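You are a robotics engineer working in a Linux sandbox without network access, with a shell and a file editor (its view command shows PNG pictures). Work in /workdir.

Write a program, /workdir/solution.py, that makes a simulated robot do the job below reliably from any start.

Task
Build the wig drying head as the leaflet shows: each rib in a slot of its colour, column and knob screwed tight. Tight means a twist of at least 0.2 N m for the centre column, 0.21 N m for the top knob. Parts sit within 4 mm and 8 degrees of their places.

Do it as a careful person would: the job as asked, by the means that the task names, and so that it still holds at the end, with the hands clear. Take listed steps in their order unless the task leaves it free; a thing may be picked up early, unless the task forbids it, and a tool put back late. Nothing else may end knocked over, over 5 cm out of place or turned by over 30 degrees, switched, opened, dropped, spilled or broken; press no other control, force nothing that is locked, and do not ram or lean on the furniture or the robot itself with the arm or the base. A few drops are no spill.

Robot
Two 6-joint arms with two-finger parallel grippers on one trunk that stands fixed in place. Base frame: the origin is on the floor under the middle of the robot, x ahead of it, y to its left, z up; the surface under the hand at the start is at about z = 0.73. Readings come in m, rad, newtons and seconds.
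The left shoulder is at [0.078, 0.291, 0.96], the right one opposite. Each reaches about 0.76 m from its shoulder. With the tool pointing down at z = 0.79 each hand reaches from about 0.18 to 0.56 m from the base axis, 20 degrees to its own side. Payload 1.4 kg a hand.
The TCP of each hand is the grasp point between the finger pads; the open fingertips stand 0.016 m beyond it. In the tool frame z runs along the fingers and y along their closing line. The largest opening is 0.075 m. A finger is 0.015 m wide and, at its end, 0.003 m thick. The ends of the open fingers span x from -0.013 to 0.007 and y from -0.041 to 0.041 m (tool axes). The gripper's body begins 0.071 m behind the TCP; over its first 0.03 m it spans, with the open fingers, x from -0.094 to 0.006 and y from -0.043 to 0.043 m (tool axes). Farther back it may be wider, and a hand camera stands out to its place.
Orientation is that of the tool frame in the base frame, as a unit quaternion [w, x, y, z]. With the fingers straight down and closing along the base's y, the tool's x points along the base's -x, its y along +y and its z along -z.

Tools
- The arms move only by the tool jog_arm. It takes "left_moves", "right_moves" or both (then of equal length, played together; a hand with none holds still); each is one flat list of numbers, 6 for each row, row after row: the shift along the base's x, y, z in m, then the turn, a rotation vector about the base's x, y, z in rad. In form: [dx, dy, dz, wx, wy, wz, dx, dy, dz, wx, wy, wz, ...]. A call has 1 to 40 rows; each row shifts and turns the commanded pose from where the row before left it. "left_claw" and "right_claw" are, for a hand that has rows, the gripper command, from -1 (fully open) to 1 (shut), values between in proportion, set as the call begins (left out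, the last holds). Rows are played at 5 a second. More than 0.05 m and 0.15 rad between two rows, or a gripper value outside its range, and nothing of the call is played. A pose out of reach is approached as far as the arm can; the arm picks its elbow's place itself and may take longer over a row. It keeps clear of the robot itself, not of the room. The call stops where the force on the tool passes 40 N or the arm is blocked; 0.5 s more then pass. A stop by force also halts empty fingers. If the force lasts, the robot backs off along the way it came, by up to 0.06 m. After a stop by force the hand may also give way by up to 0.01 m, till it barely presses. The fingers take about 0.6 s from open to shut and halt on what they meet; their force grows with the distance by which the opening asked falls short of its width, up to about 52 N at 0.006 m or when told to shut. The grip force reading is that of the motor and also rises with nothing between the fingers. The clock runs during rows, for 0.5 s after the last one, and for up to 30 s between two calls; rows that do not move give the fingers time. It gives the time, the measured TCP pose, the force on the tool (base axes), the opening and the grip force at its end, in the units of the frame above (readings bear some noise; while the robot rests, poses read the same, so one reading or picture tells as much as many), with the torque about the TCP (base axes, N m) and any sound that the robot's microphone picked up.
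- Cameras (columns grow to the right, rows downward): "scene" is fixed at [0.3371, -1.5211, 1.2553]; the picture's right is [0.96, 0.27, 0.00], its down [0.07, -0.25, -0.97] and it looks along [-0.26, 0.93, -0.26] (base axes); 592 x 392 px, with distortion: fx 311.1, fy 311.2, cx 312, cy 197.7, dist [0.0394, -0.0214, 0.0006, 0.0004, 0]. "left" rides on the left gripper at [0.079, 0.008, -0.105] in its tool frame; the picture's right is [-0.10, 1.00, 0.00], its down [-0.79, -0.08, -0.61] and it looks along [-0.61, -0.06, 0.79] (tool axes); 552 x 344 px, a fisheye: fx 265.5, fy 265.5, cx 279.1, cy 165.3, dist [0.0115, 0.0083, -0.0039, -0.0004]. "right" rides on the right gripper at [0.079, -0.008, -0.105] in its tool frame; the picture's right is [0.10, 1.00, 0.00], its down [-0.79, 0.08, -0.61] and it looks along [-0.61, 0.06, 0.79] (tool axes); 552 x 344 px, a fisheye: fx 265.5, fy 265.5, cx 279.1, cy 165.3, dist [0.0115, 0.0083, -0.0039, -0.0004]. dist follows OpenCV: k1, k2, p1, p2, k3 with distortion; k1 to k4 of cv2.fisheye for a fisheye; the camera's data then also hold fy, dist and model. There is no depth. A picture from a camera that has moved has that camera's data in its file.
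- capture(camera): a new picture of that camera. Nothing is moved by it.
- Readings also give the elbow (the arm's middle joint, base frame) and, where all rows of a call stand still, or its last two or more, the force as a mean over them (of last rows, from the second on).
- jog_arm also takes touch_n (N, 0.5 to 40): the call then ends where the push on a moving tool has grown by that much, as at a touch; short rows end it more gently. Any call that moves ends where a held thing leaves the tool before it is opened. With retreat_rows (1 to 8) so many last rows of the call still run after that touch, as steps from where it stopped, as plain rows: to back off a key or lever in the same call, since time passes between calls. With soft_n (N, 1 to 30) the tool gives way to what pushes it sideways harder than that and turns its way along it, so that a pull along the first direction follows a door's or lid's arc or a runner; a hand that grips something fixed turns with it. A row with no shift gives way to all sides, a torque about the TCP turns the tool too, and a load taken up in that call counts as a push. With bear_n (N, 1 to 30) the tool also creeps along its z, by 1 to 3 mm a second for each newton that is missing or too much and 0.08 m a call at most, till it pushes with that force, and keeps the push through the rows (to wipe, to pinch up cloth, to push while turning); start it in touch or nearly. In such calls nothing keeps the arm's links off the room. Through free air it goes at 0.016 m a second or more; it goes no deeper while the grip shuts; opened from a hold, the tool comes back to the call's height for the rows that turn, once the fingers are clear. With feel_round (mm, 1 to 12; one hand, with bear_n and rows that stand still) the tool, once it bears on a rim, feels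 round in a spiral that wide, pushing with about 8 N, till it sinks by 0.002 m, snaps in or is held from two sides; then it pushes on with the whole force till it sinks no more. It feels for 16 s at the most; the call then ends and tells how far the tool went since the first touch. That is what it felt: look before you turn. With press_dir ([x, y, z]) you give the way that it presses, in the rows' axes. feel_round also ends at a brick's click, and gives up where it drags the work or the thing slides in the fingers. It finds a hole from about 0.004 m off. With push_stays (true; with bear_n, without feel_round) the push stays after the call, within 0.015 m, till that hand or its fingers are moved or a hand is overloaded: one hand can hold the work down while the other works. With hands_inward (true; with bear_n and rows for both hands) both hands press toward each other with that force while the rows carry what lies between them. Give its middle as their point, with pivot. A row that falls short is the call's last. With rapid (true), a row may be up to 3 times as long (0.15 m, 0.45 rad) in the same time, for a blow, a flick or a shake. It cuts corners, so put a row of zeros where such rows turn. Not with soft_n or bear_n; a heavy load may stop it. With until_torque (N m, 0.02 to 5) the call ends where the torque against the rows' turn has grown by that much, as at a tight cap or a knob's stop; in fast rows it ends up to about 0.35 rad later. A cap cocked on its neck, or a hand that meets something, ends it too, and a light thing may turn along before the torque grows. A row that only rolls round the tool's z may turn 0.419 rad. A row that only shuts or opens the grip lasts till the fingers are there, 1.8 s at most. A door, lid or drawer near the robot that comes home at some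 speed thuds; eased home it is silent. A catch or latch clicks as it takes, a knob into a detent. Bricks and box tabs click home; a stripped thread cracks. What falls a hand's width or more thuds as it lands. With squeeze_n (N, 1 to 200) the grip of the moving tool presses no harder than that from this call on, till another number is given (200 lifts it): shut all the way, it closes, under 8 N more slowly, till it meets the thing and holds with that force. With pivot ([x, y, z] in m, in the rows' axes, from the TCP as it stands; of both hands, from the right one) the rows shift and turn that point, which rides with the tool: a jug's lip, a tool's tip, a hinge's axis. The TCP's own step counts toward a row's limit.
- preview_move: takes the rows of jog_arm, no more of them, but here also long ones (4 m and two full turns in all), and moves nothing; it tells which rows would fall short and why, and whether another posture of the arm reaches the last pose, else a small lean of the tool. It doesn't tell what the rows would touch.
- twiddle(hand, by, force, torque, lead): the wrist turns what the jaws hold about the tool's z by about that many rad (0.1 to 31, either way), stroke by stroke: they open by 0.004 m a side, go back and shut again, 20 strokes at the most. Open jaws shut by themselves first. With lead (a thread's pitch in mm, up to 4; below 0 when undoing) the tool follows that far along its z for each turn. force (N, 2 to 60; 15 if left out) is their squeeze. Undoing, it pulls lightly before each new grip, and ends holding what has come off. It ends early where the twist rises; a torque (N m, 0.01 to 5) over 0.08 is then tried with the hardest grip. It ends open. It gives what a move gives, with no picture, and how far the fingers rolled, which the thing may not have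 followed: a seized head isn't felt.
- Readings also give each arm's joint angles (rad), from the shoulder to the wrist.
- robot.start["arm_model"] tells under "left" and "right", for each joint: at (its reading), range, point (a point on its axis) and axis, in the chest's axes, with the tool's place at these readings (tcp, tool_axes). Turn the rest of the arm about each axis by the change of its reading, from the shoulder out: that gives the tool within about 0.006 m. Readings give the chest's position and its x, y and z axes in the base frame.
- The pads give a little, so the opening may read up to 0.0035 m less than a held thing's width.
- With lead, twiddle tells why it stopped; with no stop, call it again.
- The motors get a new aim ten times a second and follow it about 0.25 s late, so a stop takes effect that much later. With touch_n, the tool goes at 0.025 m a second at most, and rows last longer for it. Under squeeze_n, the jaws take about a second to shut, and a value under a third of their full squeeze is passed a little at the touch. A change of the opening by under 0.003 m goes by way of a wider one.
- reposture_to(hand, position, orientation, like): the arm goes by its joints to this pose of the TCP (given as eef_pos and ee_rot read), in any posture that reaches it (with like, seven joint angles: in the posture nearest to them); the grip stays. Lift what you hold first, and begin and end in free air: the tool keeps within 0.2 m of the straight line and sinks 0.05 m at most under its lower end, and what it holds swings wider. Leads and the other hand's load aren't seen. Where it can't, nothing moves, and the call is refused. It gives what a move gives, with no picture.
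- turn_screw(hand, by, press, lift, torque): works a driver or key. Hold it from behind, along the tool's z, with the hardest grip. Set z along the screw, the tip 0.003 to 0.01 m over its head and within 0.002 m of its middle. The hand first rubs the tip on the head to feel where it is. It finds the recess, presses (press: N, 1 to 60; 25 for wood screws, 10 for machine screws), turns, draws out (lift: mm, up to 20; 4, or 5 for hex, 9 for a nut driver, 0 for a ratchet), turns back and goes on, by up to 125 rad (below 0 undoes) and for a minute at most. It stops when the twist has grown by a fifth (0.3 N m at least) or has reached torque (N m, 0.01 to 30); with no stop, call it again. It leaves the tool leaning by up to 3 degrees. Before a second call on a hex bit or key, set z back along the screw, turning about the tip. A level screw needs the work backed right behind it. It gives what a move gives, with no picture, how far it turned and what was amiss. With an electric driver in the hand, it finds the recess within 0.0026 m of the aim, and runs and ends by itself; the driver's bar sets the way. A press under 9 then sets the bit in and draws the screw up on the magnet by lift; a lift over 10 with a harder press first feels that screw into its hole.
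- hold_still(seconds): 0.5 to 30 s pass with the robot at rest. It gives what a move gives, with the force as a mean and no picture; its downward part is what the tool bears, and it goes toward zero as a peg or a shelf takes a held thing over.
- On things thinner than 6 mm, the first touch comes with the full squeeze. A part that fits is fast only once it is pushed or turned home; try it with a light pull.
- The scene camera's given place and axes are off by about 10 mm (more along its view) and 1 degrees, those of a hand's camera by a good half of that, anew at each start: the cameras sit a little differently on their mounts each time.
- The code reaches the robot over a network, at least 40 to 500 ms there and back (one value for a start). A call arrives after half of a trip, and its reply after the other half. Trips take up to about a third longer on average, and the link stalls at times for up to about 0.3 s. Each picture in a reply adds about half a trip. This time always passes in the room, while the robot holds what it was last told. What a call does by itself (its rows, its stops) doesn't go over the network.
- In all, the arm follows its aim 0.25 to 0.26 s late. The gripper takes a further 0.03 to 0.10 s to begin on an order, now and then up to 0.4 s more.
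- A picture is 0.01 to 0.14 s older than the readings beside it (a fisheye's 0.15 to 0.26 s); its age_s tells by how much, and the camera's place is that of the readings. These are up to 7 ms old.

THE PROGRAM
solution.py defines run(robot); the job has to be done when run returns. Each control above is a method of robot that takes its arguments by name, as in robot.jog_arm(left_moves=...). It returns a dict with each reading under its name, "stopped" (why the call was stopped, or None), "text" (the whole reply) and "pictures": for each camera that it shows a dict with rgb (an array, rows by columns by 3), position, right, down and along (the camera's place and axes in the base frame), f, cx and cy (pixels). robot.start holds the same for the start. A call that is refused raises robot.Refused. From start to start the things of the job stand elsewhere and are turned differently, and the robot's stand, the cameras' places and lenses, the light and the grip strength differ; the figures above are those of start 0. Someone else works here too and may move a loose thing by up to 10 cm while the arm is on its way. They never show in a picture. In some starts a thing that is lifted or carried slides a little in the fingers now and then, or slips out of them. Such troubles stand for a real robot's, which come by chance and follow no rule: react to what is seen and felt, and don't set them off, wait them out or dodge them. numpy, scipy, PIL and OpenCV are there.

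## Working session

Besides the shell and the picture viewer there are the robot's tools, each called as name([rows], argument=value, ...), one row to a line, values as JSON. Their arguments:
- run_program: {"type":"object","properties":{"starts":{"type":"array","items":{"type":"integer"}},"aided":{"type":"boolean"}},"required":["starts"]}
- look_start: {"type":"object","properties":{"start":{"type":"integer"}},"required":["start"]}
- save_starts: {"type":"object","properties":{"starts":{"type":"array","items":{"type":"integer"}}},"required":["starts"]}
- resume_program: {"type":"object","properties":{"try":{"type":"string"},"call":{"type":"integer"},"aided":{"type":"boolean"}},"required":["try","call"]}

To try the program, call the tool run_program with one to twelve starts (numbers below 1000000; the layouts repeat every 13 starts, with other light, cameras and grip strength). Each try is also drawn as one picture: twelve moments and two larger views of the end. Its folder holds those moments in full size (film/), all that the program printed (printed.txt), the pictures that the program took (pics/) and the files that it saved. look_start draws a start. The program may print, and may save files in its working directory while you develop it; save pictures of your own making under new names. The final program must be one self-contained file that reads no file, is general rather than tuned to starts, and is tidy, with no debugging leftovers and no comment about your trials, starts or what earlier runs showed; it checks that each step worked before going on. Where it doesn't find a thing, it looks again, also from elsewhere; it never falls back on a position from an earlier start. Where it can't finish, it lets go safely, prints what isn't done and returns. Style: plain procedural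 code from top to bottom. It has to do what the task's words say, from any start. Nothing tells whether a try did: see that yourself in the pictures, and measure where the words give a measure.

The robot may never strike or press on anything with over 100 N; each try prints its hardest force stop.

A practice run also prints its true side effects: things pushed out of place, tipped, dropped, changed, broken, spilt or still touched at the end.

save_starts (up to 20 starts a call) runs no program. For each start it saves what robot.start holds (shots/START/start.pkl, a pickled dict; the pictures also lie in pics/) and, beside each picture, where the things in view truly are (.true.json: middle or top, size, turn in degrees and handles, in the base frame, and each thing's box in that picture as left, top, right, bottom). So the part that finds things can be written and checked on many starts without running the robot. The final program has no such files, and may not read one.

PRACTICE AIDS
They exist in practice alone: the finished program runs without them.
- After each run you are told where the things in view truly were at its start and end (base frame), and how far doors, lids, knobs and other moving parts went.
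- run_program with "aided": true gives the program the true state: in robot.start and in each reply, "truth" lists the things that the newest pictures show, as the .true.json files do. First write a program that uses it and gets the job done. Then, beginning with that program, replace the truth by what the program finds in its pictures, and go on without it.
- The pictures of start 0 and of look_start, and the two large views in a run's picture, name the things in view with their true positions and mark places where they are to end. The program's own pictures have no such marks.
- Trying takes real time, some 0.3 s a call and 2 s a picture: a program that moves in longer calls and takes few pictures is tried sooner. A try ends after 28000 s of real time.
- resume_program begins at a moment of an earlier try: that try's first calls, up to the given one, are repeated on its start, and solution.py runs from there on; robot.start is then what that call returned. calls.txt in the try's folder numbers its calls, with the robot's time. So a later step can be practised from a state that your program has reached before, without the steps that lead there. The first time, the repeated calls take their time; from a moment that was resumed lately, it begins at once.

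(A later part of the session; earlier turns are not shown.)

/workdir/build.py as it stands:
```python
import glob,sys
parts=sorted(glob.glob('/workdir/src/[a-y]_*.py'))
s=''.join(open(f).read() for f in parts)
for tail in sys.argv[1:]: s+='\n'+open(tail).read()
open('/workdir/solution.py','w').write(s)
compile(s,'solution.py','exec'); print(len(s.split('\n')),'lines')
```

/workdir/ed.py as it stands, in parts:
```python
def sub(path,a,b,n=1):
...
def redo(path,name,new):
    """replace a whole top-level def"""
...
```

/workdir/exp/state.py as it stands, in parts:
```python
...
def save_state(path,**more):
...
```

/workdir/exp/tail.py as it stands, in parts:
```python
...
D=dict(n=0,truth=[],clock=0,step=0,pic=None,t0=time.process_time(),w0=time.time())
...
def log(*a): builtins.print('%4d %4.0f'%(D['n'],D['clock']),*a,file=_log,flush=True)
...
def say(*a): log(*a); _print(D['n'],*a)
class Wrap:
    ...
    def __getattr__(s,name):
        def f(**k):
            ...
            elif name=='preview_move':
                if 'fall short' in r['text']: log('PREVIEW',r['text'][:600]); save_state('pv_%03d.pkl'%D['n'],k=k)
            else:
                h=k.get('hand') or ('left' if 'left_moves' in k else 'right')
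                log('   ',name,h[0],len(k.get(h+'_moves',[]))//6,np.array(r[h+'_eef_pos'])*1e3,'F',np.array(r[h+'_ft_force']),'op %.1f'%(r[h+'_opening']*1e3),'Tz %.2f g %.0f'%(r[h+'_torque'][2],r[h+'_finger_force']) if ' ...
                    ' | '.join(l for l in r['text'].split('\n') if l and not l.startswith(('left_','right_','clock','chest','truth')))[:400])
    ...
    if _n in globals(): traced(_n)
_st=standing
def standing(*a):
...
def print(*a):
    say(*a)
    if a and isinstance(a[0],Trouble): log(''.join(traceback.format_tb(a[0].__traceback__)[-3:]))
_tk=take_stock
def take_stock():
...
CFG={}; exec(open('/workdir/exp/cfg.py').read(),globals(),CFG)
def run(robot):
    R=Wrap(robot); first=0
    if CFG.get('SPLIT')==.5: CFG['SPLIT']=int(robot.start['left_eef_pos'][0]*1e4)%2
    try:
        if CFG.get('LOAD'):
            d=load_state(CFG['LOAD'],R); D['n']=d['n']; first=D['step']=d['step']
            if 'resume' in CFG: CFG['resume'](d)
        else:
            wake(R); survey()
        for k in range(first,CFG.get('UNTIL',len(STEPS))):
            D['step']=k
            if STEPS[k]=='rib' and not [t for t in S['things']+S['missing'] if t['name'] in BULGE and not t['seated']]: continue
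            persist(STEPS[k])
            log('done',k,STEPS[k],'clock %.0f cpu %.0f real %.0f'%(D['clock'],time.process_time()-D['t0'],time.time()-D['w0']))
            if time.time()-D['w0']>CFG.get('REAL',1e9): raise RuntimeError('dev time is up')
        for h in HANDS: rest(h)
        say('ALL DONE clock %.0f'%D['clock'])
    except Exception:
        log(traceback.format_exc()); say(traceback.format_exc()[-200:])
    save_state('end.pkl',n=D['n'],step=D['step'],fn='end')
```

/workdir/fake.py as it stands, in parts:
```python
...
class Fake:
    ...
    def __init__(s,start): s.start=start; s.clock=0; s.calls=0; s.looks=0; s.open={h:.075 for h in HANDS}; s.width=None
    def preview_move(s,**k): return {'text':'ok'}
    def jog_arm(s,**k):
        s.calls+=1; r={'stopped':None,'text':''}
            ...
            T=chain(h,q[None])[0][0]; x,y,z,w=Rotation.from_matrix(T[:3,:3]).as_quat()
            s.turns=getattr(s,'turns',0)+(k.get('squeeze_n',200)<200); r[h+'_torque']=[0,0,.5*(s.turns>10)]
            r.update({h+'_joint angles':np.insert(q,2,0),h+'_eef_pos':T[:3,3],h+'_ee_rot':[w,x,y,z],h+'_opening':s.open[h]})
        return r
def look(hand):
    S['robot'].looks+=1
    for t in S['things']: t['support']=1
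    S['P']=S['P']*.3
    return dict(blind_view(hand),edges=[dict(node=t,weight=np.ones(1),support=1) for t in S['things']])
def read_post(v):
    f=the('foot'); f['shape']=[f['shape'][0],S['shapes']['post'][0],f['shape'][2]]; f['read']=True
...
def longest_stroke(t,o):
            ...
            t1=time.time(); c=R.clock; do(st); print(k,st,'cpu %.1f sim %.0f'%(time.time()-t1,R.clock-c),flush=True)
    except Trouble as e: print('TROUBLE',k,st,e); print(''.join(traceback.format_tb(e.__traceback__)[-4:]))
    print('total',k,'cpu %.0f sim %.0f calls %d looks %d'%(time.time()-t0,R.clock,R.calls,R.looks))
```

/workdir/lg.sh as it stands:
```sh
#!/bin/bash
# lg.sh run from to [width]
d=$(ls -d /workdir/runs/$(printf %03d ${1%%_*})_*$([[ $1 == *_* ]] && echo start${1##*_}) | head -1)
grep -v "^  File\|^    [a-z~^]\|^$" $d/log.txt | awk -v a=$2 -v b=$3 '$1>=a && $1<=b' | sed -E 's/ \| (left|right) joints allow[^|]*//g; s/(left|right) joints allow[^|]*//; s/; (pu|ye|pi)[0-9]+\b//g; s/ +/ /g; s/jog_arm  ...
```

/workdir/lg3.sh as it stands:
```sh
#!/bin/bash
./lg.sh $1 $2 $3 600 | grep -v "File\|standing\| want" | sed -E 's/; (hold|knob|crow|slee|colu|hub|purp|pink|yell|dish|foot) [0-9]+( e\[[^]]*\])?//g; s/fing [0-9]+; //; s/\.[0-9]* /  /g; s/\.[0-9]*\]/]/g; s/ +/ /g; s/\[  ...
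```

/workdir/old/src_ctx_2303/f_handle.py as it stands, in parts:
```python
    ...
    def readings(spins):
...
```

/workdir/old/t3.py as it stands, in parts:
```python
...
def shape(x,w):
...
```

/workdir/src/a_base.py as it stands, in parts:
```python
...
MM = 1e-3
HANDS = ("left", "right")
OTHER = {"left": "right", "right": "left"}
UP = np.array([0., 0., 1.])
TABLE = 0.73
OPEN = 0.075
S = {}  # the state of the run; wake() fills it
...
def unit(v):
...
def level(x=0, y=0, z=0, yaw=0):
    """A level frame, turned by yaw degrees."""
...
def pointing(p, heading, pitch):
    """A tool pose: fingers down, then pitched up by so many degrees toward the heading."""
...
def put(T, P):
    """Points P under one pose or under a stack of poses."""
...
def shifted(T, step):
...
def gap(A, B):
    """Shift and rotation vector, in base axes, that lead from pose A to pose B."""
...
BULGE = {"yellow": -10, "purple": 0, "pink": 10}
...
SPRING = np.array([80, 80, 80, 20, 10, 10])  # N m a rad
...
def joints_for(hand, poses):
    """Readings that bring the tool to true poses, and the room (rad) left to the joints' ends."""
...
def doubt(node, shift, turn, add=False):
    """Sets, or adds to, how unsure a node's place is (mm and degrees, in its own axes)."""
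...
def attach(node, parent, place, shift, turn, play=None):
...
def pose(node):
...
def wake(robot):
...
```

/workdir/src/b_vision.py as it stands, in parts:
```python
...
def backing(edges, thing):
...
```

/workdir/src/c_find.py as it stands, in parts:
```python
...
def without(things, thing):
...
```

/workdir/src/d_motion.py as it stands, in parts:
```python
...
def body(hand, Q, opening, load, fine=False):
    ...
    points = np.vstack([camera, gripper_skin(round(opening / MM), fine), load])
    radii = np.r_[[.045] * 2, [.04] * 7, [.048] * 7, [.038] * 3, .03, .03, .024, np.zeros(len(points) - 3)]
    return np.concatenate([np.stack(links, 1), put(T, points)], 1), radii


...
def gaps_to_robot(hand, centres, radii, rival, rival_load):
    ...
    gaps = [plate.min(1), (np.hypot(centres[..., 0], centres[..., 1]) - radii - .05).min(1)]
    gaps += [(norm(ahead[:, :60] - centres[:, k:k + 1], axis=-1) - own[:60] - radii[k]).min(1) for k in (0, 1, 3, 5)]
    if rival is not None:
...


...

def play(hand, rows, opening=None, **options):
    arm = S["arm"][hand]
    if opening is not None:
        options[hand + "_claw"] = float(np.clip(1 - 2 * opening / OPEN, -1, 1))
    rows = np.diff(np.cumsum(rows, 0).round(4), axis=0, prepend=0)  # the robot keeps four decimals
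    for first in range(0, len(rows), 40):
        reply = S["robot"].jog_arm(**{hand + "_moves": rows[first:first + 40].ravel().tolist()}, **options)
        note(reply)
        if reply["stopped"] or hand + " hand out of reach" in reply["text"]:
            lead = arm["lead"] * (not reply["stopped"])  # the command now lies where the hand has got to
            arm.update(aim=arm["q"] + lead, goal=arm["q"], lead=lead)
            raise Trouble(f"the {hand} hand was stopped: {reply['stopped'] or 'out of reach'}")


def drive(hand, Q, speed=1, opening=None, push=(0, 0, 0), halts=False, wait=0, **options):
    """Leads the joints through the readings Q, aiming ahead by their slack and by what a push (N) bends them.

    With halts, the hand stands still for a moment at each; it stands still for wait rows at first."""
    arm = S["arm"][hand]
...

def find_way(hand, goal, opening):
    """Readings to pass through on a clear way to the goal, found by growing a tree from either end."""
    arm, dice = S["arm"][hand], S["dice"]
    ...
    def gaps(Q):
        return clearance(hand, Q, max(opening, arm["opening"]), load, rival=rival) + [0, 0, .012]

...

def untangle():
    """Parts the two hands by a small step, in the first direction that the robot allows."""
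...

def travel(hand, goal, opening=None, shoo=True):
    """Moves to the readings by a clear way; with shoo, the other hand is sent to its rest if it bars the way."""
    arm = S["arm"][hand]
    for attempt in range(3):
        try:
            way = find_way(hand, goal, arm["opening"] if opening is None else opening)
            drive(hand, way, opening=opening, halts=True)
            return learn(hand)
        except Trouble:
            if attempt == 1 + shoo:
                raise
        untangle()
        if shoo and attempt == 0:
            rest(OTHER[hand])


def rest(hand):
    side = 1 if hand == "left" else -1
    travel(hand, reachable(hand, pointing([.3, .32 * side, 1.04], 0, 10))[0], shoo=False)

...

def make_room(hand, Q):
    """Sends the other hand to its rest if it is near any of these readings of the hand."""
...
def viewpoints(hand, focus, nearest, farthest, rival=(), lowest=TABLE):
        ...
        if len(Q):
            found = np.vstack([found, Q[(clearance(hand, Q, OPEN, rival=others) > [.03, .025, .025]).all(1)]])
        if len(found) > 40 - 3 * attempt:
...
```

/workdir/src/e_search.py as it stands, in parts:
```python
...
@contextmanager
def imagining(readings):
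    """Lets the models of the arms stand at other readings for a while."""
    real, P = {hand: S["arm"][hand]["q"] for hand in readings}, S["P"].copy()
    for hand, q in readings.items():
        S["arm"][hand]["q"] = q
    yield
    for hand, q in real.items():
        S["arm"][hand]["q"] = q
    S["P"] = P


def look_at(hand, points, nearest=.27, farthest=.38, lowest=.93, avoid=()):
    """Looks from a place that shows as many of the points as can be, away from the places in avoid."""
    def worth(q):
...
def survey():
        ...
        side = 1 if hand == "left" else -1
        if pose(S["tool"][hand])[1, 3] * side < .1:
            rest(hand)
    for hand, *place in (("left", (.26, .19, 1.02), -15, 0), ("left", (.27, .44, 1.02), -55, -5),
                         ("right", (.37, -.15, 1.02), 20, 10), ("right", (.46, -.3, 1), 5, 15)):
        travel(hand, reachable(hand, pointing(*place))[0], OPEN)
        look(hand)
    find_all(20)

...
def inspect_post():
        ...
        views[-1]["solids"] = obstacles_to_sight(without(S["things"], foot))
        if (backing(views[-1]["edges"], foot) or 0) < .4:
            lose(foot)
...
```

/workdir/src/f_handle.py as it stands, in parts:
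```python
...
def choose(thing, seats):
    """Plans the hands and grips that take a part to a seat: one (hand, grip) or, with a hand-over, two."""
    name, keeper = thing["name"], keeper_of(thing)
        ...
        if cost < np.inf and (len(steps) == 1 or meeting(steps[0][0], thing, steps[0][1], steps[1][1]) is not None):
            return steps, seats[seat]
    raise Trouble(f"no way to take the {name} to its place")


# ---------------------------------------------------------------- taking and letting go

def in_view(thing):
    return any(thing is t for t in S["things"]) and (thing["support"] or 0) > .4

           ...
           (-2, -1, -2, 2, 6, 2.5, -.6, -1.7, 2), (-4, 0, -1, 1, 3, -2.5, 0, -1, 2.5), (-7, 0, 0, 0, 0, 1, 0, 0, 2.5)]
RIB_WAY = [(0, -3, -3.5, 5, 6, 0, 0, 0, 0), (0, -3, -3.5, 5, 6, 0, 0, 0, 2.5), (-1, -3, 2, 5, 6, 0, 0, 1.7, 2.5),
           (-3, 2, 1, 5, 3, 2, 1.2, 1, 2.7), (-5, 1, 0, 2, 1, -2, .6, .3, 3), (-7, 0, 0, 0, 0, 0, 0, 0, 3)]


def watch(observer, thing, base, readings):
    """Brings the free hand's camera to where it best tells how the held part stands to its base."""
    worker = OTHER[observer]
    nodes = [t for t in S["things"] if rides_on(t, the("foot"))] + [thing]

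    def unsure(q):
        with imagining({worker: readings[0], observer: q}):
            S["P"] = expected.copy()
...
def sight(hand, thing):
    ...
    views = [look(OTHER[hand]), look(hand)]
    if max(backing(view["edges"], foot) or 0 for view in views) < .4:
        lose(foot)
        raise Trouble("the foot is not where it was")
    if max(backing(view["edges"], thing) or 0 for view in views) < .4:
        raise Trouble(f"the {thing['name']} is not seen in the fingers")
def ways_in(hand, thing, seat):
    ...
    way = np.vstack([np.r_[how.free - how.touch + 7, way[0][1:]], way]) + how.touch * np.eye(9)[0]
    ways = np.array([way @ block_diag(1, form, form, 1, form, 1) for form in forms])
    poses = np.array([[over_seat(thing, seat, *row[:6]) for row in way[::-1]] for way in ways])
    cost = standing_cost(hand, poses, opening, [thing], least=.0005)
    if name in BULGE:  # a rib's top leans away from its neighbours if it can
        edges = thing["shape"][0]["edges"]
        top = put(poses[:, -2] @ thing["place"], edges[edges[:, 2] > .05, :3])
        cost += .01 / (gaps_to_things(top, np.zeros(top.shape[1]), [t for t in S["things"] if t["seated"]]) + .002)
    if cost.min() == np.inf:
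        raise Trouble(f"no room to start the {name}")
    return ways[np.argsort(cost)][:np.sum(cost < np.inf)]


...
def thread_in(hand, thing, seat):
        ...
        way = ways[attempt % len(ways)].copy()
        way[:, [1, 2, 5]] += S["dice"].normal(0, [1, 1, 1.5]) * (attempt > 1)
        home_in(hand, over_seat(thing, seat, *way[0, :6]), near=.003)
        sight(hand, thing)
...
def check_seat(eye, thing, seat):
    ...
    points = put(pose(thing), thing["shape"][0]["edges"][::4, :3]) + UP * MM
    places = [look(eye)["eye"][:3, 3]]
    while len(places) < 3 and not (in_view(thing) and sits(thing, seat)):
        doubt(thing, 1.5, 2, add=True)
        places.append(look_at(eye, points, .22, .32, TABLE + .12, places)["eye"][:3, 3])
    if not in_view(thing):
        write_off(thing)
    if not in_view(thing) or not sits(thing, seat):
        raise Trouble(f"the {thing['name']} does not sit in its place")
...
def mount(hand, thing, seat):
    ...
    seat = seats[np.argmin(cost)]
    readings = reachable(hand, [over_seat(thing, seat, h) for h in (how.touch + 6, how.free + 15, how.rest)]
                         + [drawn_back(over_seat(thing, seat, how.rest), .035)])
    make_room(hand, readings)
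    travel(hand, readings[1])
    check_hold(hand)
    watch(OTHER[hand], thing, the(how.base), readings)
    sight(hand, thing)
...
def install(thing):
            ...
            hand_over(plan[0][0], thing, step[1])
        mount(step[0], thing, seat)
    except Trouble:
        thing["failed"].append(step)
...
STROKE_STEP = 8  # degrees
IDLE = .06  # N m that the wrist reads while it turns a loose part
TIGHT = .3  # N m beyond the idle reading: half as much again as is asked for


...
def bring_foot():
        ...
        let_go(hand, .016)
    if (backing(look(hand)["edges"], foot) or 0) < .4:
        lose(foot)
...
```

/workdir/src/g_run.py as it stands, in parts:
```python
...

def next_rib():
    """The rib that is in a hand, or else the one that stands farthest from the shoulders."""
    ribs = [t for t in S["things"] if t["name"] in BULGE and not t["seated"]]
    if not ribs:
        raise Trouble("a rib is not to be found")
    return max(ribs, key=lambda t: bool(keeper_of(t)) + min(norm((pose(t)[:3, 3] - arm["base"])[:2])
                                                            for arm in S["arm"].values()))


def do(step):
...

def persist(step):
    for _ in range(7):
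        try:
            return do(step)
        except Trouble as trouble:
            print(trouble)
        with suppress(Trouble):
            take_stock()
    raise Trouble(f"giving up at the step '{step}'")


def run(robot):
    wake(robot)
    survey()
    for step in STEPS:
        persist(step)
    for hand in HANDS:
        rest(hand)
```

```bash
cd /workdir && grep -n "def backing" -A14 src/b_vision.py; grep -n "def in_sight" -A10 src/b_vision.py; grep -n "def believe" -A45 src/b_vision.py; ./lg3.sh 33_116 1 2000 110 | grep -A42 "screw_home knob" | tail -24
```

```text
339:def backing(edges, thing):
340-    """How well fitted outlines bear out a thing and all that it carries; None if they show too little of it."""
341-    family = [e for e in edges if rides_on(e["node"], thing)]
342-    weights = [e["weight"].sum() for e in family]
343-    return np.average([e["support"] for e in family], weights=weights) if family else None
115:def in_sight(view, thing):
116-    """The share of a thing that nothing else hides."""
117-    others = [t for t in S["things"] if not rides_on(t, thing)]
118-    return shows(view, put(pose(thing), thing["shape"][0]["edges"][::4, :3]) + UP * MM, obstacles_to_sight(others)).mean()
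119-
120-
121-def outline(view, node, shape, solids):
122-    """The points of a shape's edges that the view should show, with their normals in the picture."""
123-    T = pose(node)
124-    eye = put(inv(T), view["eye"][:3, 3])
125-    rows, colours = [], []
312:def believe(view):
313-    """Corrects the filter by a view; where things fit badly, tries again with more doubt about them."""
314-    tool = S["tool"][view["hand"]]
315-    for thing in S["things"]:
316-        thing["support"] = None
317-    result = fit(view, [tool] + S["things"])
318-    poor = [e["node"] for e in result["edges"]
319-            if e["support"] < .55 and e["weight"].sum() > 25 and "shape" in e["node"]]
320-    if poor:
321-        sure = S["P"].copy()
322-        doubt(tool, 3, .6, add=True)
323-        for thing in poor:
324-            doubt(thing, *thing["play"], add=True)
325-        again = fit(view, [tool] + S["things"])
326-        if again["worth"] > result["worth"] + .8:
327-            result = again
328-        else:
329-            S["P"] = sure
330-    for edge in result["edges"]:
331-        edge["node"]["support"] = edge["support"]
332-    unseen = [e for e in result["edges"] if e["support"] <= .3]
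333-    if unseen:
334-        result = fit(view, [e["node"] for e in result["edges"] if e["support"] > .3])
335-    accept(result)
336-    return result["edges"] + unseen
337-
338-
339-def backing(edges, thing):
340-    """How well fitted outlines bear out a thing and all that it carries; None if they show too little of it."""
341-    family = [e for e in edges if rides_on(e["node"], thing)]
342-    weights = [e["weight"].sum() for e in family]
343-    return np.average([e["support"] for e in family], weights=weights) if family else None
 534 1411 l 14 [315 24 967] F [2 -1 0] op 51 
 535 1419 l 19 [320 24 965] F [-0 0 -0] op 28 Tz 0 g 16 
 536 1421 l 1 [320 24 966] F [2 -2 0] op 51 Tz 0 g 0 
 537 1424 l 14 [316 24 965] F [1 -1 0] op 51 
 538 1433 l 19 [319 24 964] F [3 -3 1] op 28 Tz 0 g 16 
 539 1434 l 1 [320 24 964] F [2 -2 0] op 51 Tz 0 g 0 
 540 1438 l 14 [316 25 965 ] F [3 -1 2] op 51 
 541 1446 l 19 [319 23 964] F [2 -3 1] op 29 Tz 0 g 14 
 542 1447 l 1 [319 23 964] F [2 -2 1] op 52 Tz 0 g 0 
 543 1451 l 14 [316 24 964] F [4 -3 2] op 52 
 544 1459 l 19 [320 24 963] F [2 -3 1] op 28 Tz 0 g 16 
 545 1460 l 1 [319 24 963] F [2 -2 0] op 51 Tz 0 g 0 
 546 1464 l 14 [316 24 964] F [3 -2 2 ] op 51 
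 547 1472 l 19 [320 24 962] F [-0 -1 0] op 27 Tz 0 g 16 
 548 1473 l 1 [319 24 962] F [2 -1 0] op 51 Tz 0 g 0 
 549 1477 l 14 [314 25 964] F [4 -3 1] op 51 
 550 1486 l 19 [320 24 962] F [2 -2 1] op 28 Tz 0 g 16 
 551 1487 l 1 [319 24 961] F [3 -2 0] op 52 Tz 0 g 0 
 552 1491 l 14 [315 24 962] F [4 -2 1] op 52 
 553 1495 l 19 [316 25 961] F [3 -1 2] op 29 Tz -0 g 15 stopped in row 9 (left hand): the torque grew by the a
 554 1496 l 1 [316 25 961] F [0 -1 -0] op 52 Tz -0 g 0 
 555 1498 l 6 [315 30 961] F [-1 1 -1] op 52 
 556 1504 l 15 [314 35 961] F [1 -0 0] op 27 Tz 0 g 20 
 557 1506 l 1 [313 34 961] F [1 -1 1] op 51 Tz 0 g 0 
```

```bash
cd /workdir && for s in 108 109 110 111 112 113 114 115 116 118 119; do echo "== $s"; awk '/> screw_home/{printf "\n%s: ", $5; on=1} /done/{on=0} on && /Tz/ { match($0,/Tz -?[0-9.]+ g [0-9]+/); t=substr($0,RSTART+3,RLENGTH-3); split(t,a," "); if (a[3]>3) printf "%s%s ", a[1], ($0~/stopped/?"!":"") }' runs/033_start$s/log.txt | sed 's/0\././g'; echo; done | grep -v "^$" | paste - - - | cut -c1-260
```

```text
== 108	column: .09 .07 .07 .05 .07 .06 -.11! .46 	knob: .08 .07 .08 .04 .09 .12 .08 .09 .08 .13 -.10! .39 
== 109	column: .06 .01 .05 .07 .09 .07 -.15! .32 .33 .32 .46 	knob: .06 .11 .04 .05 .05 .07 .09 .08 .07 .13 -.10! .49 
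== 110	column: .07 .10 .08 .04 .07 .05 -.12! .37 	knob: .07 .10 .14 .04 .08 .04 .10 .05 .07 -.08! .53 
== 111	column: .12 .04 .10 .06 .05 .06 -.17! .46 	knob: .09 .09 .10 .09 .11 .05 .08 .09 .11 .15 -.21! .39 
== 112	column: .05 .08 .12 .04 .03 .09 -.15! .42 	knob: .09 .09 .07 .08 .07 .06 .07 .06 .04 -.07! .46 
== 113	column: .07 .10 .07 .04 .09 .07 -.14! .29 .38 	knob: .04 .09 .08 .09 .12 .10 .12 .09 .03 .12 -.24! .14 .30 .51 
== 114	column: .09 .10 .10 .12 .08 .06 -.15! .47 	knob: .09 .06 .09 .07 .09 .05 .09 .09 .09 -.15! .31 .22 .21 .20 
knob: -.16! .13 -.20! .18 .32 .23 .26 .82 	== 115	column: .05 .06 .09 .07 .11 .07 -.23! .35 .42 
knob: .10 .08 .05 .09 .08 .10 .07 .04 .08 .08 -.18! .42 	== 116	column: .05 .08 .06 .08 .04 .04 -.17! .35 .38 
knob: .02 .12 .05 .09 .07 .08 .04 .10 .06 .11 -.17! .07 -.10! .12 -.11! .15 .18 .30 .45 	== 118	column: .03 .09 .08 .08 .08 .06 -.10! .32 .36 .41 
knob: .08 .05 .04 .07 .09 .07 .10 .08 .05 .18 -.11! .24 .16 .27 .41 	== 119	column: .06 .06 .07 .05 .10 .06 -.11! .44 
knob: .08 .06 .04 .10 .09 .05 .09 .06 .05 .11 -.27! .46 		
```

```bash
cd /workdir && grep -h "Tz 0\.[4-9]" runs/033*/log.txt | sed -E 's/ +/ /g' | cut -c1-200; grep -h "Tz.*out of reach" runs/03[23]*/log.txt | sed -E 's/ +/ /g' | cut -c1-250 | head -5
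```

```text
 166 398 jog_arm l 15 [320.8 39.3 914.6] F [ 3.9 -5.4 -0.2] op 24.0 Tz 0.46 g 26 left joints allow a turn about the tool's z of: [1.571, -2.443]
 176 438 jog_arm l 15 [321.6 47.2 918.8] F [ 5. -5. 2.2] op 24.2 Tz 0.46 g 38 left joints allow a turn about the tool's z of: [1.745, -2.443]
 658 1550 jog_arm l 15 [321.1 50.2 964.8] F [1.1 1.3 0. ] op 28.2 Tz 0.49 g 25 left joints allow a turn about the tool's z of: [1.745, -2.443]
 527 1262 jog_arm l 15 [313.3 22. 962.7] F [ 5. -7.3 2. ] op 27.9 Tz 0.53 g 19 left joints allow a turn about the tool's z of: [1.571, -2.618]
 158 360 jog_arm l 15 [318.8 37.6 915. ] F [ 4.3 -4. 0.4] op 24.3 Tz 0.46 g 24 left joints allow a turn about the tool's z of: [1.571, -2.618]
 175 370 jog_arm l 15 [330.2 40.8 917.4] F [ 2.7 -4.1 0.1] op 24.2 Tz 0.42 g 25 left joints allow a turn about the tool's z of: [1.745, -2.443]
 617 1288 jog_arm l 15 [326.4 47.7 963.7] F [ 3.5 -1.5 0.4] op 27.8 Tz 0.46 g 21 left joints allow a turn about the tool's z of: [1.745, -2.443]
 676 1505 jog_arm l 15 [314. 50.3 961.8] F [ 3.1 -1.6 1. ] op 28.3 Tz 0.51 g 28 left joints allow a turn about the tool's z of: [1.571, -2.618]
 188 435 jog_arm l 15 [312.9 34.6 913.9] F [ 3.7 -4.5 0.5] op 24.1 Tz 0.47 g 28 left joints allow a turn about the tool's z of: [1.571, -2.618]
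 662 1536 jog_arm l 15 [310.1 43. 962.9] F [-0.2 -0.3 0.1] op 28.6 Tz 0.82 g 47 left joints allow a turn about the tool's z of: [1.571, -2.618]
 189 482 jog_arm l 15 [312.7 50.1 918.2] F [-0.4 -0.8 -0.7] op 24.1 Tz 0.42 g 27 left joints allow a turn about the tool's z of: [1.571, -2.618]
 559 1420 jog_arm l 15 [313.7 48.4 961.8] F [ 3.8 -5.2 2.4] op 28.1 Tz 0.42 g 20 left joints allow a turn about the tool's z of: [1.745, -2.443]
 577 1564 jog_arm l 15 [315.9 31.6 960.3] F [ 3. -2.4 0.9] op 29.1 Tz 0.45 g 34 left joints allow a turn about the tool's z of: [1.745, -2.443]
 170 364 jog_arm l 15 [310.1 36.5 915.2] F [ 2.4 -3.2 0.4] op 24.1 Tz 0.41 g 30 left joints allow a turn about the tool's z of: [1.745, -2.443]
 617 1273 jog_arm l 15 [311.7 34.1 959.8] F [ 6.8 -6.6 2.2] op 27.4 Tz 0.41 g 31 left joints allow a turn about the tool's z of: [1.745, -2.443]
 201 473 jog_arm l 15 [321.2 26.2 915. ] F [ 2.2 -1.4 -0.5] op 24.1 Tz 0.44 g 23 left joints allow a turn about the tool's z of: [1.745, -2.443] | stops so far: 1, the hardest at 43 N
 667 1478 jog_arm l 15 [323.1 24.4 961.2] F [ 3.3 -4.2 1. ] op 28.0 Tz 0.46 g 21 left joints allow a turn about the tool's z of: [1.745, -2.443] | stops so far: 1, the hardest at 43 N
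 184 418 jog_arm l 1 [318. 41.4 916.2] F [-0.1 -0.2 0.2] op 46.8 Tz -0.02 g 0 left hand out of reach, approached as far as the arm can: row 1 (row 1: the arm can't take that pose from this posture; short by 0.0 m and 0.052 rad) | left joints allow a 
 175 409 jog_arm l 1 [318.8 31.2 914.5] F [ 0.2 -1.4 -0.6] op 47.1 Tz 0.00 g 0 left hand out of reach, approached as far as the arm can: row 1 (row 1: the arm can't take that pose from this posture; short by 0.0 m and 0.052 rad) | left joints allow a
```

```bash
cd /workdir && cat > e2.py <<'EOF'
from ed import *
# --- own-arm model, preview before travel
sub('d','''    radii = np.r_[[.045] * 2, [.04] * 7, [.048] * 7,''','''    radii = np.r_[.045, .05, .056, [.04] * 6, [.048] * 7,''')
sub('d','''    gaps += [(norm(ahead[:, :60] - centres[:, k:k + 1], axis=-1) - own[:60] - radii[k]).min(1) for k in (0, 1, 3, 5)]''',
 '''    gaps += [(norm(ahead[:, :60] - centres[:, k:k + 1], axis=-1) - own[:60] - radii[k]).min(1) for k in (0, 1, 2, 3, 5)]''')
sub('d','''def find_way(hand, goal, opening):
    """Readings to pass through on a clear way to the goal, found by growing a tree from either end."""''',
'''def find_way(hand, goal, opening, wary):
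    """Readings on a clear way to the goal, found by growing a tree from either end; wary widens the robot."""''')
sub('d','rival=rival) + [0, 0, .012]','rival=rival) + [0, 0, .012 - wary]')
redo('d','untangle','''
def permitted(hand, way):
    """Asks the robot whether it would follow a way without meeting itself."""
    aims = [S["arm"][hand]["aim"], *way]
    rows = rows_between(hand, aims, max(1, len(rows_between(hand, aims, 1)) / 38))
    return "fall short" not in S["robot"].preview_move(**{hand + "_moves": rows.ravel().tolist()})["text"]


def untangle():
    """Takes a hand that is close to the other or to the robot a small step away, in a direction that is permitted."""
    steps = unit(S["dice"].normal(size=(60, 3))) * .03
    moves = []
    for hand in HANDS:
        arm, rival = S["arm"][hand], S["arm"][OTHER[hand]]["q"]
        now = clearance(hand, arm["q"], rival=rival)[0]
        Q, room = joints_for(hand, [shifted(pose(S["tool"][hand]), step) for step in steps])
        for q, gaps in zip(Q[room > .02], clearance(hand, Q, rival=rival)[room > .02]):
            if now[2] < .045 and (gaps > np.minimum(now, [.01, .01, 1])).all():
                moves.append((gaps[2] - now[2] - .02 * (S["held"][hand] is not None), hand, q))
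    for _, hand, q in sorted(moves, key=lambda move: -move[0])[:30:2]:
        if permitted(hand, [q]):
            with suppress(Trouble):
                return drive(hand, [q], .4)
''')
redo('d','travel','''
def travel(hand, goal, opening=None, shoo=True):
    """Moves to the readings by a clear way; with shoo, the other hand is sent to its rest if it bars the way."""
    arm = S["arm"][hand]
    for attempt in range(3):
        try:
            ways = (find_way(hand, goal, opening or arm["opening"], wary) for wary in (0, .012, .025))
            way = next((way for way in ways if permitted(hand, way)), None)
            if way is None:
                raise Trouble(f"the {hand} arm would meet the robot")
            drive(hand, way, opening=opening, halts=True)
            return learn(hand)
        except Trouble:
            if attempt == 1 + shoo:
                raise
        untangle()
        if shoo and attempt == 0:
            rest(OTHER[hand])
''')
redo('d','make_room','''
def crowded(hand, Q, berth):
    """Tells whether the other arm comes near any of these readings of the hand."""
    alone = clearance(hand, Q)[:, 2].min()
    return clearance(hand, Q, rival=S["arm"][OTHER[hand]]["q"])[:, 2].min() < min(berth, alone)


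def make_room(hand, Q):
    if crowded(hand, Q, .035):
        rest(OTHER[hand])
''')
sub('d','rival=others) > [.03, .025, .025])','rival=others) > [.03, .025, .028])')

# --- ways in
sub('f','''RIB_WAY = [(0, -3, -3.5, 5, 6, 0, 0, 0, 0), (0, -3, -3.5, 5, 6, 0, 0, 0, 2.5), (-1, -3, 2, 5, 6, 0, 0, 1.7, 2.5),
           (-3, 2, 1, 5, 3, 2, 1.2, 1, 2.7), (-5, 1, 0, 2, 1, -2, .6, .3, 3), (-7, 0, 0, 0, 0, 0, 0, 0, 3)]''',
'''RIB_WAY = [(0, -2.5, -3.5, 5, 6, 0, 0, 0, 0), (0, -2.5, -3.5, 5, 6, 0, 0, 0, 2.5), (-1, -2.5, 2, 5, 6, 0, 0, 2, 2.3),
           (-1, 2, .5, 5, 4, 2, 3.5, .5, 2), (-3, 1, 0, 2, 1, -2, 2.5, .3, 2.5), (-7, 0, 0, 0, 0, 0, 0, 0, 3)]''')
sub('f','''    ways = np.array([way @ block_diag(1, form, form, 1, form, 1) for form in forms])
    poses = np.array([[over_seat(thing, seat, *row[:6]) for row in way[::-1]] for way in ways])
    cost = standing_cost(hand, poses, opening, [thing], least=.0005)
    if name in BULGE:  # a rib's top leans away from its neighbours if it can
        edges = thing["shape"][0]["edges"]
        top = put(poses[:, -2] @ thing["place"], edges[edges[:, 2] > .05, :3])
        cost += .01 / (gaps_to_things(top, np.zeros(top.shape[1]), [t for t in S["things"] if t["seated"]]) + .002)
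    if cost.min() == np.inf:
        raise Trouble(f"no room to start the {name}")
    return ways[np.argsort(cost)][:np.sum(cost < np.inf)]
''','''    for share in (1, .6, .3):  # of the tilts; less of them where there is no room
        ways = np.array([way @ block_diag(1, form, form * share, share, form, 1) for form in forms])
        poses = np.array([[over_seat(thing, seat, *row[:6]) for row in way[::-1]] for way in ways])
        cost = standing_cost(hand, poses, opening, [thing], least=.0005)
        if name in BULGE:  # a rib's top leans away from its neighbours if it can
            edges, seated = thing["shape"][0]["edges"], [t for t in S["things"] if t["seated"]]
            top = put(poses[:, -2] @ thing["place"], edges[edges[:, 2] > .05, :3])
            cost += .01 / (gaps_to_things(top, np.zeros(top.shape[1]), seated) + .002)
        if cost.min() < np.inf:
            return ways[np.argsort(cost)][:np.sum(cost < np.inf)]
    raise Trouble(f"no room to start the {name}")


def sweep(hand, thing, seat, way):
    """Readings that the hand passes through: just over a seat, high over it, in it, drawn back and on a way in."""
    how = MOUNTS[thing["name"]]
    poses = [over_seat(thing, seat, height) for height in (how.touch + 6, how.free + 15, how.rest)]
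    poses += [drawn_back(poses[2], .035)] + [over_seat(thing, seat, *row[:6]) for row in way[[2, -4, -3]]]
    return reachable(hand, poses)
''')
sub('f','''        way[:, [1, 2, 5]] += S["dice"].normal(0, [1, 1, 1.5]) * (attempt > 1)
''','''        readings = sweep(hand, thing, seat, way)
        if attempt == 3 or crowded(hand, readings, .022):
            watch(OTHER[hand], thing, readings)
        way[:, [1, 2, 5]] += S["dice"].normal(0, [1, 1, 1.5]) * (attempt > 1)
''')
sub('f','def watch(observer, thing, base, readings):','def watch(observer, thing, readings):')
sub('f','''    worker = OTHER[observer]
''','''    worker, base = OTHER[observer], the(MOUNTS[thing["name"]].base)
''')
sub('f','''    readings = reachable(hand, [over_seat(thing, seat, h) for h in (how.touch + 6, how.free + 15, how.rest)]
                         + [drawn_back(over_seat(thing, seat, how.rest), .035)])
''','''    readings = sweep(hand, thing, seat, ways_in(hand, thing, seat)[0])
''')
sub('f','watch(OTHER[hand], thing, the(how.base), readings)','watch(OTHER[hand], thing, readings)')

# --- regripping
sub('f','''            return steps, seats[seat]
    raise Trouble(f"no way to take the {name} to its place")''','''            return steps, seats[seat]
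    for hand in HANDS:  # else the other hand holds the part for a while, so that it can be gripped anew
        wanted = G[places[hand].min(1) < np.inf]
        for first in variety(G, picks[hand], 3) if len(wanted) else ():
            for grip in S["dice"].permutation(G[apart(G[first], G, width) > .03])[:12]:
                if apart(grip, wanted, width).max() > .03 and meeting(hand, thing, G[first], grip) is not None:
                    return [(hand, G[first]), (OTHER[hand], grip)], None
    raise Trouble(f"no way to take the {name} to its place")''')
sub('f','''    """Plans the hands and grips that take a part to a seat: one (hand, grip) or, with a hand-over, two."""''',
'''    """Plans the hands and grips that take a part to a seat, or nearer to one: one (hand, grip) or two in turn."""''')
sub('f','''        mount(step[0], thing, seat)
    except''','''        if seat is None:
            raise Trouble(f"the {thing['name']} has to change hands once more")
        mount(step[0], thing, seat)
    except''')

# --- seeing a thing with all that it carries
redo('f','in_view','''
def seen(thing, *views):
    """Tells whether any of the views bears out a thing, with all that it carries."""
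    known = any(thing is t for t in S["things"])
    return known and max(backing(view["edges"], thing) or 0 for view in views) > .4
''')
sub('f','''        look(hand)
        if offered:
            check_hold(offered)
        if not in_view(thing) or norm(gap(planned, pose(thing) @ grip)[:3]) > .015:
            back_off(hand, .045 - length)
            if not offered and not in_view(thing):''','''        there = seen(thing, look(hand))
        if offered:
            check_hold(offered)
        if not there or norm(gap(planned, pose(thing) @ grip)[:3]) > .015:
            back_off(hand, .045 - length)
            if not offered and not there:''')
sub('f','''    if max(backing(view["edges"], foot) or 0 for view in views) < .4:''','''    if not seen(foot, *views):''')
sub('f','''    if max(backing(view["edges"], thing) or 0 for view in views) < .4:''','''    if not seen(thing, *views):''')
sub('f','''    places = [look(eye)["eye"][:3, 3]]
    while len(places) < 3 and not (in_view(thing) and sits(thing, seat)):
        doubt(thing, 1.5, 2, add=True)
        places.append(look_at(eye, points, .22, .32, TABLE + .12, places)["eye"][:3, 3])
    if not in_view(thing):
        write_off(thing)
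    if not in_view(thing) or not sits(thing, seat):''','''    views = [look(eye)]
    while len(views) < 3 and not (seen(thing, views[-1]) and sits(thing, seat)):
        doubt(thing, 1.5, 2, add=True)
        views.append(look_at(eye, points, .22, .32, TABLE + .12, [view["eye"][:3, 3] for view in views]))
    if not seen(thing, *views):
        write_off(thing)
    if not seen(thing, *views) or not sits(thing, seat):''')
sub('f','''    if (backing(look(hand)["edges"], foot) or 0) < .4:''','''    if not seen(foot, look(hand)):''')
sub('e','''        if (backing(views[-1]["edges"], foot) or 0) < .4:''','''        if not seen(foot, views[-1]):''')

# --- tightening
sub('f','''IDLE = .06  # N m that the wrist reads while it turns a loose part
TIGHT = .3  # N m beyond the idle reading: half as much again as is asked for
''','''IDLE = .08  # N m that the wrist reads while it turns a loose part
TIGHT = .31  # N m beyond the idle reading: half as much again as is asked for
MOST = .42  # N m beyond the idle reading: still too little to turn the foot along
''')
redo('f','screw_home','''
def twist_up(hand, Q):
    """Turns the gripped part along the readings Q, in steps too short to overdo it. Gives the twist reached."""
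    arm, turn, twists = S["arm"][hand], 0, [0, 0]
    offset = arm["aim"] - Q[0]
    with suppress(Trouble):
        while np.mean(twists[-2:]) < TIGHT and turn < len(Q) - 1 and len(twists) < 40:
            turn += max(MOST - twists[-1], .03) / SPRING[5] / np.radians(STROKE_STEP)
            aim = offset + [np.interp(turn, range(len(Q)), q) for q in Q.T]
            rows, arm["aim"] = rows_between(hand, [arm["aim"], aim], 1), aim
            play(hand, rows)
            twists.append(S["reply"][hand + "_torque"][2] - IDLE)
    return np.mean(twists[-2:])


def run_down(hand, Q, width):
    """Spins a part along the readings Q with a light grip, which slips before it could harm. Tells if it ran freely."""
    try:
        drive(hand, Q, len(Q) / 16 + .3, 0, wait=6, squeeze_n=.54 / width, until_torque=.12)
    except Trouble:
        return False
    return S["reply"][hand + "_torque"][2] - IDLE < .12


def screw_home(thing):
    """Turns a part down its stud, stroke by stroke, and then twists it tight."""
    name = thing["name"]
    width = width_of(name)
    opening = width + .022
    hand, spins, pitch = longest_stroke(thing, opening)
    arm, seat = S["arm"][hand], free_seats(name)[0]
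    whole = reachable(hand, turning_poses(thing, spins, pitch))
    middle = np.clip(np.argmin(np.abs(whole[:, 5])), 3, len(spins) - 4)
    make_room(hand, whole)
    start = turning_poses(thing, spins[:1], pitch)[0]
    travel(hand, reachable(hand, drawn_back(start, .035))[0], opening)
    if not seen(the("foot"), look(hand)):
        lose(the("foot"))
        raise Trouble("the foot is not where it was")
    home_in(hand, turning_poses(thing, spins[:1], pitch)[0], near=.003)
    look(hand)
    try:
        free, twist = True, 0
        for _ in range(int(2 * MOUNTS[name].rest / THREAD_PITCH * 360 / np.ptp(spins)) + 8):
            Q = reachable(hand, turning_poses(thing, spins, pitch))
            now, first = np.argmin(norm(Q - arm["q"], axis=1)), 0 if free else middle - 3
            drive(hand, Q[np.linspace(now, first, abs(now - first) + 1).round().astype(int)], 2)
            learn(hand, .5)
            if free:
                free = run_down(hand, Q, width)
                down = min(THREAD_PITCH * np.ptp(spins) / 360 * free, standing(thing, seat)[0][2])
                thing["place"] = shifted(thing["place"], -UP * down * MM)
            else:
                drive(hand, Q[first:first + 1])
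                set_fingers(hand, 0)
                twist = twist_up(hand, Q[first:middle + 4])
                free = twist < .1
            gripped = abs(arm["opening"] - width) < .004
            set_fingers(hand, opening, squeeze_n=200)
            if not gripped:
                raise Trouble(f"the fingers have missed the {name}")
            if twist >= TIGHT:
                print(f"the {name} is tight: {twist:.2f} N m")
                return
        raise Trouble(f"the {name} does not get tight")
    finally:
        back_off(hand)
        doubt(the("foot"), [1.5, 1.5, 0], [0, 0, 3], add=True)
        doubt(thing, [0, 0, 2], 0, add=True)
        look(hand)
''')
EOF
python3 e2.py && grep -n "in_view" src/*.py; grep -n "support" src/[c-g]*.py | cut -c1-150
```

```text
src/c_find.py:14:    return new_node(parent, place, shift, turn, name=name, shape=S["shapes"][name], support=None, proof=[],
src/c_find.py:139:        if not holder["read"] and (holder["support"] or 0) > .45:
src/c_find.py:150:    thing.update(area=(pose(thing)[:2, 3], .14) if sure else ANYWHERE, proof=[], support=None,
src/c_find.py:157:    if S["tool"][hand].get("support") is None:
```

```bash
cd /workdir && cat > e3.py <<'EOF'
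from ed import *
redo('d','play','''
def play(hand, rows, opening=None, **options):
    """Sends rows to the robot; the arm's aim has been set to where they end."""
    arm = S["arm"][hand]
    if opening is not None:
        options[hand + "_claw"] = float(np.clip(1 - 2 * opening / OPEN, -1, 1))
    rows = np.diff(np.cumsum(rows, 0).round(4), axis=0, prepend=0)  # the robot keeps four decimals
    for first in range(0, len(rows), 40):
        try:
            note(S["robot"].jog_arm(**{hand + "_moves": rows[first:first + 40].ravel().tolist()}, **options))
            why = S["reply"]["stopped"] or (hand + " hand out of reach" in S["reply"]["text"] and "out of reach")
        except S["robot"].Refused as refusal:
            why = str(refusal)
        if why:
            lead = arm["lead"] * (not S["reply"]["stopped"])  # the command now lies where the hand has got to
            arm.update(aim=arm["q"] + lead, goal=arm["q"], lead=lead)
            raise Trouble(f"the {hand} hand was stopped: {why}")
''')
redo('e','imagining','''
def imagining(readings):
    """Lets the models of the arms stand at other readings for a while."""
    real, P = {hand: S["arm"][hand]["q"] for hand in readings}, S["P"].copy()
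    for hand, q in readings.items():
        S["arm"][hand]["q"] = q
    try:
        yield
    finally:
        for hand, q in real.items():
            S["arm"][hand]["q"] = q
        S["P"] = P
''')
sub('e','''        if pose(S["tool"][hand])[1, 3] * side < .1:
            rest(hand)
''','''        if pose(S["tool"][hand])[1, 3] * side < .1:
            with suppress(Trouble):
                rest(hand)
''')
sub('e','''        travel(hand, reachable(hand, pointing(*place))[0], OPEN)
        look(hand)
''','''        with suppress(Trouble):
            travel(hand, reachable(hand, pointing(*place))[0], OPEN)
        look(hand)
''')
redo('g','next_rib','''
def next_rib():
    """The rib that has left its holder already, or else the one that stands farthest from the shoulders."""
    ribs = [t for t in S["things"] if t["name"] in BULGE and not t["seated"]]
    if not ribs:
        raise Trouble("a rib is not to be found")
    return max(ribs, key=lambda t: (bool(keeper_of(t)), t["parent"].get("name") != "holder",
                                    min(norm((pose(t)[:3, 3] - arm["base"])[:2]) for arm in S["arm"].values())))
''')
redo('g','persist','''
def persist(step):
    """Tries a step again and again, whatever stands in its way. Tells whether it has been done."""
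    for _ in range(8):
        try:
            do(step)
            return True
        except Exception as trouble:
            print(trouble)
        with suppress(Trouble):
            take_stock()
    return False


def put_down(hand):
    """Lowers what a hand holds onto a free spot of the table, upright if it can stand, and lets go of it there."""
    thing, load, opening = S["held"][hand], load_of(hand), S["arm"][hand]["opening"]
    grip = inv(thing["place"]) if thing["name"] in ROUND else pointing([0, 0, 0], 0, 0)
    T = np.array([level(x, y, 0, yaw) @ grip
                  for x, y, yaw in S["dice"].uniform([.2, -.4, -180], [.6, .5, 180], (800, 3))])
    lowest = put(T[0], np.vstack([load, gripper_skin(round(opening / MM), True)]))[:, 2].min()
    T = shifted(T, UP * (TABLE + .002 - lowest))
    room = gaps_to_things(put(T, load), np.zeros(len(load)), without(S["things"], thing))
    cost = standing_cost(hand, np.stack([T, shifted(T, UP * .05)], 1), opening, [thing]) + .05 / (room + 1e-6)
    goal = T[np.argmin(cost)]
    travel(hand, reachable(hand, shifted(goal, UP * .05))[0])
    glide(hand, [goal], .25, push=-UP)
    relax(hand)
    attach(thing, S["table"], inv(pose(S["table"])) @ pose(thing), 3, 3)
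    let_go(hand, .03)


def misplaced():
    """Looks over the head from several sides; gives the names of the parts that show to be out of their places."""
    parts, views = [t for t in S["things"] if t["seated"]], []
    points = np.vstack([put(pose(t), t["shape"][0]["edges"][::20, :3]) for t in parts])
    for hand in HANDS:
        with suppress(Trouble):
            views.append(look_at(hand, points, .3, .4, avoid=[view["eye"][:3, 3] for view in views]))
    supports = [[e["support"] for view in views for e in view["edges"] if e["node"] is t] for t in parts]
    return [t["name"] for t, support in zip(parts, supports) if max(support, default=1) < .3]
''')
redo('g','run','''
def run(robot):
    wake(robot)
    survey()
    steps = list(STEPS)
    while steps and persist(steps[0]):
        steps.pop(0)
    for hand in HANDS:
        for _ in range(3):
            if S["held"][hand] is not None:
                with suppress(Trouble):
                    put_down(hand)
    faults = [] if steps else misplaced()
    for hand in HANDS:
        with suppress(Trouble):
            rest(hand)
    if steps:
        print("not done:", ", ".join(steps))
    elif faults:
        print("not in place:", ", ".join(faults))
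    else:
        print("the head is built")
''')
sub('./exp/tail.py','''            persist(STEPS[k])
''','''            if not persist(STEPS[k]) or (k==CFG.get('FAIL_AT')):
                for h in HANDS:
                    if S['held'][h] is not None: put_down(h)
                raise RuntimeError('gave up at '+STEPS[k])
''')
sub('./exp/tail.py','''        for h in HANDS: rest(h)
''','''        say('misplaced',misplaced())
        for h in HANDS: rest(h)
''')
sub('./exp/tail.py','isinstance(a[0],Trouble)','isinstance(a[0],Exception)')
sub('./exp/tail.py',"""log('PREVIEW',r['text'][:600]); save_state('pv_%03d.pkl'%D['n'],k=k)""","""log('PREVIEW',r['text'][r['text'].find('(row'):][:100])""")
sub('./exp/tail.py',"""if 'squeeze_n' in k else ''""","""if 'squeeze_n' in k or D.get('twist') else ''""")
sub('./exp/tail.py',"""_st=standing""","""_tw=twist_up
def twist_up(*a):
    D['twist']=1; r=_tw(*a); D['twist']=0; log('twist',r); return r
_st=standing""")
sub('./smoke.py','''    def jog_arm(s,**k):''','''    def preview_move(s,**k): return {'text':'ok'}
    def jog_arm(s,**k):''')
sub('./fake.py','''s.turns=getattr(s,'turns',0)+(k.get('squeeze_n',200)<200);''','''s.turns=getattr(s,'turns',0)+(k.get('squeeze_n',200)<200 and h=='left');''')
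sub('./fake.py','''    except Trouble as e: print('TROUBLE',k''','''        print(misplaced())
    except Trouble as e: print('TROUBLE',k''')
sub('./fake.py',"""    def preview_move(s,**k): return {'text':'ok'}""","""    def preview_move(s,**k): assert len(list(k.values())[0])<=240; return {'text':'ok'}""")
EOF
python3 e3.py && python3 build.py && nproc && (for k in 0 1 2 3 4 5 6 7 8 9 10 11 12; do echo $k; done | OMP_NUM_THREADS=1 OPENBLAS_NUM_THREADS=1 timeout 560 xargs -P $(nproc) -I{} sh -c 'python3 fake.py {} > /tmp/fake_{}.txt 2>&1'); grep -h "TROUBLE\|total\|Error" /tmp/fake_*.txt
```

```text
2128 lines
2
total 0 cpu 241 sim 820 calls 343 looks 133
total 1 cpu 202 sim 803 calls 341 looks 133
total 2 cpu 218 sim 797 calls 342 looks 133
total 3 cpu 237 sim 821 calls 343 looks 133
```

```bash
cd /workdir && pkill -f fake.py; grep -v "^   [twp]" /tmp/fake_1.txt | tail -24 | cut -c1-100 | paste - - - ; python3 build.py exp/tail.py && python3 smoke.py | head -5
```

```text
1 column cpu 9.0 sim 32	   stroke left [  72 -144] 0	the column is tight: 0.42 N m
1 screw column cpu 5.2 sim 117	      way 4.1 s 4	1 rib cpu 19.9 sim 52
      way 3.0 s 4	1 rib cpu 20.7 sim 48	1 rib cpu 14.5 sim 44
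1 rib cpu 14.7 sim 42	1 rib cpu 11.4 sim 34	      way 2.3 s 3
1 rib cpu 13.5 sim 39	      way 2.0 s 2	1 rib cpu 13.4 sim 39
1 rib cpu 12.3 sim 30	1 crown cpu 10.9 sim 33	      way 3.1 s 2
1 knob cpu 14.7 sim 38	   stroke left [  72 -144] 0	the knob is tight: 0.42 N m
1 screw knob cpu 6.2 sim 114	[]	total 1 cpu 202 sim 803 calls 341 looks 133
2237 lines
21 ~~~~~~^^^^^
  File "/workdir/smoke.py", line 10, in capture
    if not pics: raise RuntimeError('smoke test over')
                 ^^^^^^^^^^^^^^^^^^^^^^^^^^^^^^^^^^^^^
RuntimeError: smoke test over
```

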